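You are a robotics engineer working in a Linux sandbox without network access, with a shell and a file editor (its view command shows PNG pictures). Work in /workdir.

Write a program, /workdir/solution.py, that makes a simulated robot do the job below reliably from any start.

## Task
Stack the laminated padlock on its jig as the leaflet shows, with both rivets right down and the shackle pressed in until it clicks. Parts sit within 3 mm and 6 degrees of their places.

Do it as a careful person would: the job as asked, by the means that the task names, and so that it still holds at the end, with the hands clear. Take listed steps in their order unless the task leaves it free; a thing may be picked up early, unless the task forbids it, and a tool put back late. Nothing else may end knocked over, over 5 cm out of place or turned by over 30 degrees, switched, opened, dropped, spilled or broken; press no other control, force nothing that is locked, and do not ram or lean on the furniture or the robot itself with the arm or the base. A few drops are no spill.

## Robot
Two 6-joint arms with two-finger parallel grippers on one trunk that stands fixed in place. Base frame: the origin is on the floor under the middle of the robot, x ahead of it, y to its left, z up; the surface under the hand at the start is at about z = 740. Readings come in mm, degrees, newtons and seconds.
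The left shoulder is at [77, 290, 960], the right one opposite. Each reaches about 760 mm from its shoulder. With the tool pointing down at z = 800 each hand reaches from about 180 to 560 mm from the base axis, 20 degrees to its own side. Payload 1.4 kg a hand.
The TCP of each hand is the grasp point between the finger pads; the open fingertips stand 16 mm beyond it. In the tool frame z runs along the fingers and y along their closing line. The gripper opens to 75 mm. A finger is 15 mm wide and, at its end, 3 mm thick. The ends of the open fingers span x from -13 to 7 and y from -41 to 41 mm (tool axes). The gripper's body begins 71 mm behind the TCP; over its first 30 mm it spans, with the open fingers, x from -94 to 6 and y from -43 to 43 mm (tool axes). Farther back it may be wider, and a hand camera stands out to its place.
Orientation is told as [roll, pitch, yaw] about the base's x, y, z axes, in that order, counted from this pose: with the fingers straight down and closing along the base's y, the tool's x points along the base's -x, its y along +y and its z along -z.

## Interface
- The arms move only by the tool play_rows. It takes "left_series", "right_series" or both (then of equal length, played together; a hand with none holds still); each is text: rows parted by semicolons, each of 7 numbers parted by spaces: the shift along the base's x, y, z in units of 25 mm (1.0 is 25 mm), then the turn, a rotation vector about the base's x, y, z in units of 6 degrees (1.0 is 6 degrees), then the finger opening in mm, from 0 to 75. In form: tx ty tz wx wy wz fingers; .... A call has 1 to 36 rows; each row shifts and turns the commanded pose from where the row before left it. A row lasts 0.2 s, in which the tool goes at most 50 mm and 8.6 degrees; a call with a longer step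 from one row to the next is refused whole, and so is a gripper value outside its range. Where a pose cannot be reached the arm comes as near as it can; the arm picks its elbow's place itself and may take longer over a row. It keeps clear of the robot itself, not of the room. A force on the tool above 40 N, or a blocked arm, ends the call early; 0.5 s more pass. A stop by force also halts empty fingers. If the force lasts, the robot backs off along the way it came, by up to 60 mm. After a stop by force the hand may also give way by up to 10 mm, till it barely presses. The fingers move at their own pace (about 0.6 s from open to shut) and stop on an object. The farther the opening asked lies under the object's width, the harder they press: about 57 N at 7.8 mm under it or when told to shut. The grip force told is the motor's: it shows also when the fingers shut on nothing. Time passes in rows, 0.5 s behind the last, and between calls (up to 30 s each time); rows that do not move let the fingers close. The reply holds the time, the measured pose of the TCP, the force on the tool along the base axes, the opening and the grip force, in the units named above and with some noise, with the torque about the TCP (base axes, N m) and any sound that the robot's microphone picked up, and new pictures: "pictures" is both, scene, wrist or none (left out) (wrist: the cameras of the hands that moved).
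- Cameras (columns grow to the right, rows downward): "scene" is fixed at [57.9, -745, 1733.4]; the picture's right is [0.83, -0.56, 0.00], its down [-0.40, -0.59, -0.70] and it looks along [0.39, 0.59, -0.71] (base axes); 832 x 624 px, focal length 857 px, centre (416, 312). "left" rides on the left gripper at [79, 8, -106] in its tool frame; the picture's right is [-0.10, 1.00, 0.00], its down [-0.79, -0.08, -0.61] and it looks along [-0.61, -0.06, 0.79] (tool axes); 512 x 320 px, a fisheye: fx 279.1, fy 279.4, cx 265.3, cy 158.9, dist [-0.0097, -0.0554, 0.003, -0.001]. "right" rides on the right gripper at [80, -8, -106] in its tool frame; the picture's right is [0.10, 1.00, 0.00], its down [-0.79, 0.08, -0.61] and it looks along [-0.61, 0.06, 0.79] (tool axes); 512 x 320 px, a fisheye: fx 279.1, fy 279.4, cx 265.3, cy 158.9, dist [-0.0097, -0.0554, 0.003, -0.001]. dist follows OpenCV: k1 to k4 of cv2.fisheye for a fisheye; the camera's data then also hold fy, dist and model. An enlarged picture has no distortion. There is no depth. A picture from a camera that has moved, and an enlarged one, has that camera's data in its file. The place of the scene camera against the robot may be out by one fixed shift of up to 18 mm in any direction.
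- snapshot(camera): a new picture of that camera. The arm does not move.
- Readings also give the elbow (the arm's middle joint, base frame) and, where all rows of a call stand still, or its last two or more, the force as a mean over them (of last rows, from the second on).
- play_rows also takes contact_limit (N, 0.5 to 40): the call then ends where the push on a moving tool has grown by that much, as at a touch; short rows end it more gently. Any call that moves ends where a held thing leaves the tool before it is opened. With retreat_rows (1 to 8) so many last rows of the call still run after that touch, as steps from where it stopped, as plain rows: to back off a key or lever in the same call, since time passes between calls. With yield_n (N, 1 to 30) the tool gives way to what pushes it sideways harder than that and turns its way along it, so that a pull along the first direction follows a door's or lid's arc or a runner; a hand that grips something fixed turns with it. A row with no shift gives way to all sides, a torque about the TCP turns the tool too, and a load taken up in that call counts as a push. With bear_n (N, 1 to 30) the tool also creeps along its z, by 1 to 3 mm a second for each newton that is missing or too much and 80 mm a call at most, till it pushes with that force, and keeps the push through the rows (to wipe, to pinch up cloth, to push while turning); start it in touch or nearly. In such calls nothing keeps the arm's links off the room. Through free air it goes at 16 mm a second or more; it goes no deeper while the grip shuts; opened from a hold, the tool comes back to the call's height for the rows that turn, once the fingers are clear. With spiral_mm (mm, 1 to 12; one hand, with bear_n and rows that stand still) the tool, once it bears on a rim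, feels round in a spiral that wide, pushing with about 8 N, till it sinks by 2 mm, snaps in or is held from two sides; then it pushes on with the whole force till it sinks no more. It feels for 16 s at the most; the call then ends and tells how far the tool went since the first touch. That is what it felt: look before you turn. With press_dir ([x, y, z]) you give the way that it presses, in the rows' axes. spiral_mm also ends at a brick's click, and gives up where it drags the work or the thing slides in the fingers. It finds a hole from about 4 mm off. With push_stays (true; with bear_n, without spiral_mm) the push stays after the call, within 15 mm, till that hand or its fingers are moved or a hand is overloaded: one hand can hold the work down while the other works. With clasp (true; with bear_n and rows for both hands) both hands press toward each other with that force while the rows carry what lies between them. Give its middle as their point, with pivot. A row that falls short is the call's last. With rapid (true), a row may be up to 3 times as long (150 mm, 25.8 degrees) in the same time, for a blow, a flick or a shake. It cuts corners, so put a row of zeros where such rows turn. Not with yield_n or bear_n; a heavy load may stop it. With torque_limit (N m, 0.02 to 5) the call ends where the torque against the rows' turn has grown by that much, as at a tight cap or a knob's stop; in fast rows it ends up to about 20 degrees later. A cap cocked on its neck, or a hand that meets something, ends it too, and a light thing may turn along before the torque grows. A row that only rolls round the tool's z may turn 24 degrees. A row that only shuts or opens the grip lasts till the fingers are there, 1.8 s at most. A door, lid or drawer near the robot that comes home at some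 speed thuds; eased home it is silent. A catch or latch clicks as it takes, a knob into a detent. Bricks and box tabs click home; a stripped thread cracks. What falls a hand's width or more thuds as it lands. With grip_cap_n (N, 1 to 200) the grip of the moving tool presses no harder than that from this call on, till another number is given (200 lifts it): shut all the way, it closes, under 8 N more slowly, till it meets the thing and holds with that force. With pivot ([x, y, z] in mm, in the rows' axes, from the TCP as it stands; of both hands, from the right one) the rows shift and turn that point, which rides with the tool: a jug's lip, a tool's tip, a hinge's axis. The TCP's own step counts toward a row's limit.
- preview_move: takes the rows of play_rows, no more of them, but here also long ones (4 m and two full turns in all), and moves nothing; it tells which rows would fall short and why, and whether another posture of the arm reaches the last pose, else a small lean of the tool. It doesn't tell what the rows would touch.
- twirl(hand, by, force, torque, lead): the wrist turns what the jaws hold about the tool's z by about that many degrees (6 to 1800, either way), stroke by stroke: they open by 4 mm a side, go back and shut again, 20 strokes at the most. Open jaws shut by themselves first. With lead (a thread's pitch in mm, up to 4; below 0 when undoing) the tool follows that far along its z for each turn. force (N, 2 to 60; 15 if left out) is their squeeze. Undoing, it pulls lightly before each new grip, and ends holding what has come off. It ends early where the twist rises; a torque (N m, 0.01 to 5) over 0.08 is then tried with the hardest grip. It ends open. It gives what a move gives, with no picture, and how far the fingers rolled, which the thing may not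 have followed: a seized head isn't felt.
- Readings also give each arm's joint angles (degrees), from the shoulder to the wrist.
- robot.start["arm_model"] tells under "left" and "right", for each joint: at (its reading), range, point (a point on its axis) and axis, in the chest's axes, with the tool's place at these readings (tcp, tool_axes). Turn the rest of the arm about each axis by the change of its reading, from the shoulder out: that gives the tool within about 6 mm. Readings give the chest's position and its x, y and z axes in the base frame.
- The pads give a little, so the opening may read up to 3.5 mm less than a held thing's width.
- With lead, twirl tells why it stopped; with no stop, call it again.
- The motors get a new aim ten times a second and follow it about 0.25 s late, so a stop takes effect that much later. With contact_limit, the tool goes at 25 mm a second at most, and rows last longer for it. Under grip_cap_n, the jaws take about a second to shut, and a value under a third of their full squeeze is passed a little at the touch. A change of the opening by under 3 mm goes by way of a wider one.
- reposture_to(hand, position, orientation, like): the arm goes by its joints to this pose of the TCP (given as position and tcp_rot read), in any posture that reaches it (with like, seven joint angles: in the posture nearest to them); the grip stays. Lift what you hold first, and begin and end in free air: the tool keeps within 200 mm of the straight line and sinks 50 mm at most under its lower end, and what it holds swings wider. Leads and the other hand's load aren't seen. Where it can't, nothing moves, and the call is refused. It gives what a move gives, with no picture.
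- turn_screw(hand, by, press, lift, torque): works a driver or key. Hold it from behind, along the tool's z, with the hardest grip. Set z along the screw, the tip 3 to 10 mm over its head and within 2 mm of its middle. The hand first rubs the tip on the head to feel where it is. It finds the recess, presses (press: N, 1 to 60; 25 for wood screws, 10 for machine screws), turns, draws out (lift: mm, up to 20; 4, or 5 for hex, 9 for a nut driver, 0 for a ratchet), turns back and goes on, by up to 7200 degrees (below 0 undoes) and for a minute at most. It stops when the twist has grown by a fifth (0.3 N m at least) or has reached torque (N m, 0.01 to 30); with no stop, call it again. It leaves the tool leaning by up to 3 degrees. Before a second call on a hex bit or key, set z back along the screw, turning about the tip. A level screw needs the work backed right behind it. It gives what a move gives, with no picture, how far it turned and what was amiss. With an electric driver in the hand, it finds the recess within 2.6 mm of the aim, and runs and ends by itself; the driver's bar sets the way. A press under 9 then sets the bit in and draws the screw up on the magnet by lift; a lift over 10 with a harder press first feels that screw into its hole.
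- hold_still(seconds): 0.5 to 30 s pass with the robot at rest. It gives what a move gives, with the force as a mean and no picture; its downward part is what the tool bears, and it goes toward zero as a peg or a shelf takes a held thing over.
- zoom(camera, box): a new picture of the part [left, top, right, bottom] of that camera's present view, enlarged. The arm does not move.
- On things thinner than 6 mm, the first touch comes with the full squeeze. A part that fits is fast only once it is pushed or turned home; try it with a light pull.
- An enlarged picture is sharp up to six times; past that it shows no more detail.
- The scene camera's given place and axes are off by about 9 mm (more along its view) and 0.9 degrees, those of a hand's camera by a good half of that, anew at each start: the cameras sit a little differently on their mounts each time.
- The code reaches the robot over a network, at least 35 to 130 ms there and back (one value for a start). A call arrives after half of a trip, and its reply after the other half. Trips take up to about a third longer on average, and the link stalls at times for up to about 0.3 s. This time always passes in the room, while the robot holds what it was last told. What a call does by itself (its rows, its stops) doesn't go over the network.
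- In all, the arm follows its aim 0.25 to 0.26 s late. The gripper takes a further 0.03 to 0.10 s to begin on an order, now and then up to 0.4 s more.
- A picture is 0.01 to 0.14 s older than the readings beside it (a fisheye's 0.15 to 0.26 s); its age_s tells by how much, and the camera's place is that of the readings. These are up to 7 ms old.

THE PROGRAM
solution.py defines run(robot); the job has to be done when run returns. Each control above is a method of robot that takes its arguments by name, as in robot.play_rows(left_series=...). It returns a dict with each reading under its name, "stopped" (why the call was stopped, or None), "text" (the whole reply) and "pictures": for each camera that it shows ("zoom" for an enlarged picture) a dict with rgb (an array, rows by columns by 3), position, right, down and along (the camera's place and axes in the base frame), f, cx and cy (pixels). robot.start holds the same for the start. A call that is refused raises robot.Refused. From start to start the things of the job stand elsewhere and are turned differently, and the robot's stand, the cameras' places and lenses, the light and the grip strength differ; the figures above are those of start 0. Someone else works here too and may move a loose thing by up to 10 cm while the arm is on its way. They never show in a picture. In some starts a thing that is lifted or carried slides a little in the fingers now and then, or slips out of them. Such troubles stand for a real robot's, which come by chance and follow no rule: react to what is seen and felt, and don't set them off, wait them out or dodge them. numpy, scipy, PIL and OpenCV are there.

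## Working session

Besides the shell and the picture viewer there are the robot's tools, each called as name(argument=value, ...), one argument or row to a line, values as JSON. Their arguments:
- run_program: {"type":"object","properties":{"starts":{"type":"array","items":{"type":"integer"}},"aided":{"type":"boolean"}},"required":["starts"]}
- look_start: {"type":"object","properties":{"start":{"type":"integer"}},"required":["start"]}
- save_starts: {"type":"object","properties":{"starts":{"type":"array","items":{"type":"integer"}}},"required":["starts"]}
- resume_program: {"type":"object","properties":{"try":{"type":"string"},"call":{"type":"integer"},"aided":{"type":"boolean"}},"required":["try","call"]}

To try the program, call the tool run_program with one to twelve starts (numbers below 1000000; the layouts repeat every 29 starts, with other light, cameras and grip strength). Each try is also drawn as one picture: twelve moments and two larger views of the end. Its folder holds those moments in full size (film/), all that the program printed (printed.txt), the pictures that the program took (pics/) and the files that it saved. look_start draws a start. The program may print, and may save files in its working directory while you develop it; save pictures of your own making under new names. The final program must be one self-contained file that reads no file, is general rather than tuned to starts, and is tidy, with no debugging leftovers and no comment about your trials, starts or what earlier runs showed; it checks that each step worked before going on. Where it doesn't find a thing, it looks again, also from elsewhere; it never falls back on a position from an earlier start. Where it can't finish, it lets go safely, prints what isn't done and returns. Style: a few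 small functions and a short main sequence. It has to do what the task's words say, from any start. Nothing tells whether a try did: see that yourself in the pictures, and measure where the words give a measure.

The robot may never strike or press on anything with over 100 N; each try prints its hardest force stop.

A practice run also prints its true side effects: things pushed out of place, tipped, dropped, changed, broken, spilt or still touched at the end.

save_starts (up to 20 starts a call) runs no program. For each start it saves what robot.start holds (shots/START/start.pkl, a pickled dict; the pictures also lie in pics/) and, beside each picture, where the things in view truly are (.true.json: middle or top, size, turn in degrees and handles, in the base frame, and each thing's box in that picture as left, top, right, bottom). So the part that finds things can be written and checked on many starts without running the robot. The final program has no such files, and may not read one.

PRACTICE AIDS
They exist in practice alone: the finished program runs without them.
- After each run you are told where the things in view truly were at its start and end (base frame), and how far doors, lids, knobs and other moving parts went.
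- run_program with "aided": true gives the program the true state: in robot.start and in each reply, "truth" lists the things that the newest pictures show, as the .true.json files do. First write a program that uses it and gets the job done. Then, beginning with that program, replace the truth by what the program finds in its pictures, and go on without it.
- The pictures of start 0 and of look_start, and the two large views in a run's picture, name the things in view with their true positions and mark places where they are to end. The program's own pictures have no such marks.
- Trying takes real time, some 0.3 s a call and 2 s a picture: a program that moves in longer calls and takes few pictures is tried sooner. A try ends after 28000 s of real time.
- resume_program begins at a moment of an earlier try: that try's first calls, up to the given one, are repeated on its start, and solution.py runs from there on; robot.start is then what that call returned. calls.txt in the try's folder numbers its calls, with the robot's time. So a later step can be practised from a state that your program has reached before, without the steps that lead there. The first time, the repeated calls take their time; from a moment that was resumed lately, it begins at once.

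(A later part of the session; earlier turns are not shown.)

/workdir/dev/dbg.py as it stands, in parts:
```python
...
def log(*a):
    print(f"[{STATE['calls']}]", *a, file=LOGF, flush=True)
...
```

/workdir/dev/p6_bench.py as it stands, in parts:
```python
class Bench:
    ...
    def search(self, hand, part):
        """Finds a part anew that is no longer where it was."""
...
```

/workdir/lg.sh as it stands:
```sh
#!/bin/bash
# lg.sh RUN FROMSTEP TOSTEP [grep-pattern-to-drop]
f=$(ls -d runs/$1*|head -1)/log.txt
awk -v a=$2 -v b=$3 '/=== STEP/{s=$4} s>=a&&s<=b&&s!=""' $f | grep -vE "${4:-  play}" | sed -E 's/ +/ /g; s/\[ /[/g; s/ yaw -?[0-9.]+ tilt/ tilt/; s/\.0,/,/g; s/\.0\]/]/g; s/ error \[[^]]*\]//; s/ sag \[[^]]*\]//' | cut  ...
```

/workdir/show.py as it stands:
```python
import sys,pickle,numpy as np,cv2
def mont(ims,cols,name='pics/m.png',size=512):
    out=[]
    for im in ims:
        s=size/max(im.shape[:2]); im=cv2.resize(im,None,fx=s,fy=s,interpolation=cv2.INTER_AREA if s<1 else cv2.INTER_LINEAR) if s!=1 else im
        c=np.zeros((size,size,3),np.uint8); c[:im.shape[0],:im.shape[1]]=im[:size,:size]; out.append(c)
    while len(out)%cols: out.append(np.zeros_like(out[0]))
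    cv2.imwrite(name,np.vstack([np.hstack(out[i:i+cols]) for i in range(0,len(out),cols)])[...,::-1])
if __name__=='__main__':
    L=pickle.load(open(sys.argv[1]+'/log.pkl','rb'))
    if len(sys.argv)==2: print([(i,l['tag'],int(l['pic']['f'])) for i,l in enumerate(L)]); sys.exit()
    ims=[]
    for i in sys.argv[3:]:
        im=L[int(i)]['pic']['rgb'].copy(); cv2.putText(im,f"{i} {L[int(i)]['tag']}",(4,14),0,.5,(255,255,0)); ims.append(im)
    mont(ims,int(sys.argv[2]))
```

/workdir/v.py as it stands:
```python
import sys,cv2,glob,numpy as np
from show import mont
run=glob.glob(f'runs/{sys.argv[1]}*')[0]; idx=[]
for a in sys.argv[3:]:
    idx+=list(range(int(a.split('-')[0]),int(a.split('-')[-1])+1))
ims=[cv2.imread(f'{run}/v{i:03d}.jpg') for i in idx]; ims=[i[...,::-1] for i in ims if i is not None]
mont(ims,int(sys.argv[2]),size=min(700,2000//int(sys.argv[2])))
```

```bash
cd /workdir && ./lg.sh 018_start7 0 0 'creep|play|guide|refit|locate' | head -12 | cut -c1-150; grep -h gripped runs/018*/log.txt | sed -E 's/.*gripped //; s/[][]//g' | awk '{printf "%s:(%.1f %.1f %.1f) ",$1,$2,$3,$4}' | fold -w 200; python v.py 018_start7 3 18-20
```

```text
[10] === STEP 0 cpu 5 t 8.1 14.0
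[10] plan keyhole plate cost 4.5 lean 25 yaw -2 75.0
[12] PIC 17 keyhole plate at [-0.06 0.01 0.02 0.00 0.04 -0.02] TRUE [462, 81, 760] tilt 0 z [758, 763]
[13] settle 1 [1.48 1.11 0.03 -0.10 -0.27 0.29]
[14] PIC 18 keyhole plate at [-0.05 -0.00 0.02 -0.00 -0.01 -0.06] TRUE [462, 81, 760] tilt 0 z [758, 763]
[19] settle 4 [0.58 0.98 1.73 -0.02 0.09 0.10]
[20] PIC 19 keyhole plate at [-0.01 0.00 0.00 0.01 -0.02 0.01] TRUE [462, 81, 760] tilt 0 z [758, 763]
[25] settle 4 [0.55 0.61 1.95 0.04 0.07 0.04]
[26] PIC 20 keyhole plate at [-0.01 0.00 0.00 0.00 -0.01 0.01] TRUE [462, 81, 760] tilt 0 z [758, 763]
[31] settle 4 [0.61 0.75 2.04 0.04 0.03 0.05]
[32] gripped 62.8 [-2.51 -0.80 -1.53 0.25 -0.38 -0.17]
[34] PIC 21 keyhole plate at [-0.56 3.29 51.71 0.43 2.40 -0.18] TRUE [508, -43, 807] tilt 1 z [804, 810]
63.0:(-1.0 -0.4 -0.5) 62.8:(-1.4 0.0 -0.2) 14.0:(-0.7 -0.7 -0.1) 63.1:(-1.2 0.5 -0.4) 62.9:(-0.5 -0.1 -0.7) 62.7:(0.2 -0.2 -0.4) 21.5:(0.6 -0.4 0.1) 63.0:(-0.6 1.2 0.4) 6.6:(0.2 -0.2 0.7) 6.8:(-0.3 -0
.3 -0.0) 42.6:(2.5 -0.2 -0.3) 62.9:(0.1 -1.0 0.1) 63.2:(-1.7 -0.4 -1.1) 14.3:(-0.5 -0.7 -0.1) 63.3:(-0.7 0.8 -0.5) 63.0:(-0.6 0.8 -0.7) 63.2:(1.6 0.9 0.3) 21.3:(-0.3 0.8 -0.6) 63.2:(-0.7 0.3 -1.1) 6.9
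:(0.6 -0.6 0.3) 6.9:(0.1 -0.1 0.5) 42.3:(-0.2 -0.1 -0.0) 62.7:(-0.7 0.4 -1.1) 62.8:(-2.2 -1.3 -1.6) 14.4:(0.5 0.3 1.5) 63.1:(-0.1 -0.3 -0.3) 62.9:(-0.8 0.5 -0.5) 62.9:(0.1 -0.2 0.3) 21.4:(0.1 -0.7 -0.
0) 63.1:(0.2 0.5 -0.7) 6.6:(0.3 -0.1 0.5) 6.6:(-0.8 -0.4 -1.0) 42.1:(-0.4 -0.1 2.2) 63.1:(0.2 1.0 0.1) 63.4:(0.4 0.9 -0.7) 14.4:(0.3 0.2 0.7) 63.1:(0.6 0.2 0.3) 63.3:(-0.4 0.0 0.8) 62.7:(0.7 -0.1 0.1)
 21.5:(-0.4 -0.4 -0.0) 63.0:(0.7 -0.2 1.3) 6.7:(0.5 -0.3 0.2) 6.7:(0.6 0.5 1.2) 42.4:(1.4 -0.0 1.2) 62.6:(-0.8 0.2 -0.4) 63.1:(1.4 0.3 -0.1) 14.2:(0.3 -0.1 0.5) 63.3:(1.1 3.6 1.1) 62.8:(-0.1 0.1 -0.4)
 62.7:(0.0 -0.5 -0.2) 62.8:(-2.5 -0.8 -1.5) 63.0:(-0.9 -3.9 0.4) 14.3:(-1.1 0.0 -0.2) 63.6:(0.1 0.3 -0.3) 63.1:(-0.7 -0.4 0.6) 62.9:(-0.4 -0.0 0.1) 
```

View /workdir/pics/m.png

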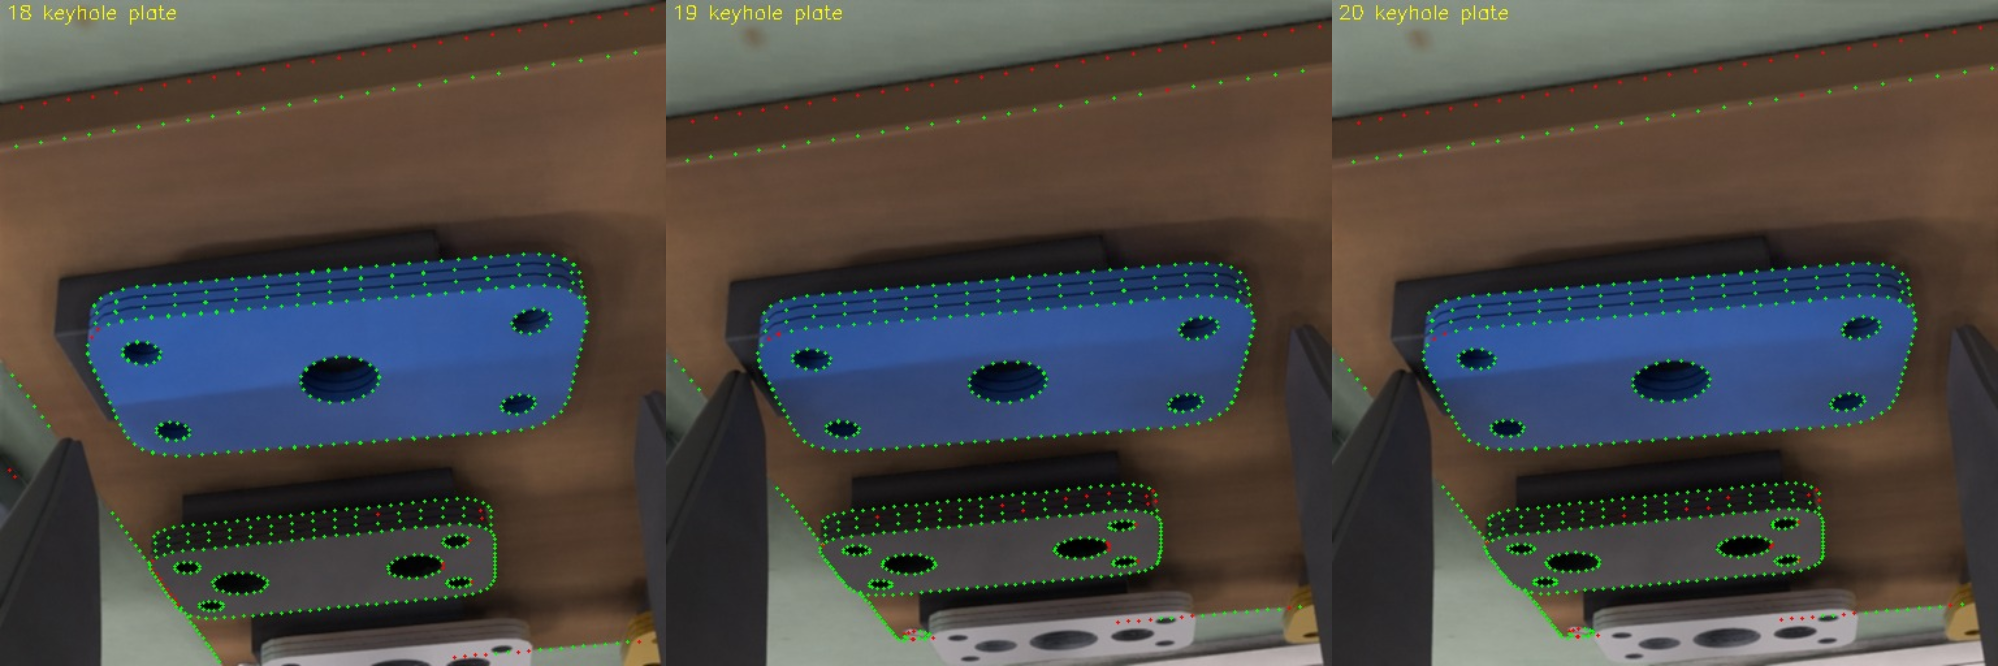

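```bash
cd /workdir && python - <<'EOF'
import re,glob
kind='ppCpppBpRRS'
for d in sorted(glob.glob('runs/018*')):
    k=None; tr=''
    for l in open(d+'/log.txt'):
        m=re.search(r'=== STEP (\d+)',l)
        if m: k=int(m[1])
        m=re.search(r'TRUE (\[.*?\]) .*tilt (\d+) z (.*)',l)
        if m: tr=m[1]+' '+m[2]+' '+m[3]
        m=re.search(r' feed (\d+) gap (\S+) \[(.*?)\]',l)
        if m and m[1]=='8' and float(m[2])>-2: print(d[-1],k,kind[k],m[2],re.sub(' +',' ',m[3]),tr.replace('.0',''))
EOF
```

```text
0 1 p -0.5  -1.16 2.01 -29.46 0.46 0.72 0.17 [507, -49, 793] 1 [790, 796]
0 2 C 0.6  1.44 -0.41 -5.57 0.03 -0.25 0.08 [504, -47, 777] 1 [767, 787]
0 3 p -0.3  0.65 0.02 -24.66 -0.02 0.17 -0.04 [505, -47, 763] 0 [761, 766]
0 6 B -0.1  0.57 -0.25 -4.90 -0.16 0.96 -0.06 [505, -47, 783] 1 [781, 786]
0 8 R -1.1  -0.38 -2.68 -28.85 -0.27 0.18 -0.20 [495, -19, 803] 3 [786, 820]
1 3 p -1.2  -1.10 1.81 -23.85 0.71 1.08 0.16 [507, -49, 793] 1 [790, 796]
1 6 B -1.1  0.25 0.31 -3.92 0.30 1.88 -0.03 [503, -48, 784] 1 [781, 786]
1 8 R 0.4  -1.07 -0.63 -30.40 -0.28 1.44 0.03 [499, -21, 803] 2 [786, 820]
1 8 R 0.4  -1.81 0.67 -30.42 0.20 0.51 0.08 [500, -22, 803] 1 [786, 820]
1 8 R 0.1  -2.93 -1.07 -30.14 -0.25 0.74 -0.04 [501, -21, 803] 1 [786, 820]
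1 8 R 0.2  -0.81 0.81 -30.22 0.22 0.31 0.09 [499, -22, 803] 1 [786, 820]
1 8 R 0.1  -1.34 0.91 -30.14 0.36 0.45 0.17 [500, -22, 803] 1 [786, 820]
1 10 S 0.8  -1.90 -1.08 -25.84 -0.30 0.70 -0.04 [508, -47, 818] 1 [786, 851]
2 0 p 0.4  0.29 0.93 -35.41 0.14 0.03 -0.03 [505, -47, 791] 0 [789, 794]
2 5 p -0.6  -4.56 0.42 -14.44 0.52 0.39 -0.20 [509, -48, 793] 1 [790, 796]
4 6 B -0.3  0.63 0.07 -4.66 0.16 1.50 -0.14 [505, -47, 783] 1 [780, 785]
4 9 R -1.0  -0.07 -2.55 -29.04 -0.21 0.04 -0.16 [516, -70, 803] 1 [786, 820]
5 0 p -0.8  -1.62 2.00 -34.22 0.48 0.65 0.06 [507, -49, 793] 2 [789, 796]
5 2 C -0.4 -2.31 -3.24 -4.58 -0.34 0.41 -0.08 [508, -44, 776] 1 [766, 786]
5 2 C -0.4 -1.88 -0.83 -4.63 -0.00 0.49 0.06 [507, -46, 776] 2 [766, 786]
5 4 p 2.9  -0.02 0.36 -22.93 0.07 0.19 0.00 [506, -47, 768] 0 [766, 771]
7 4 p -0.6  -1.82 2.26 -19.39 1.23 1.40 0.05 [507, -49, 793] 2 [789, 797]
```

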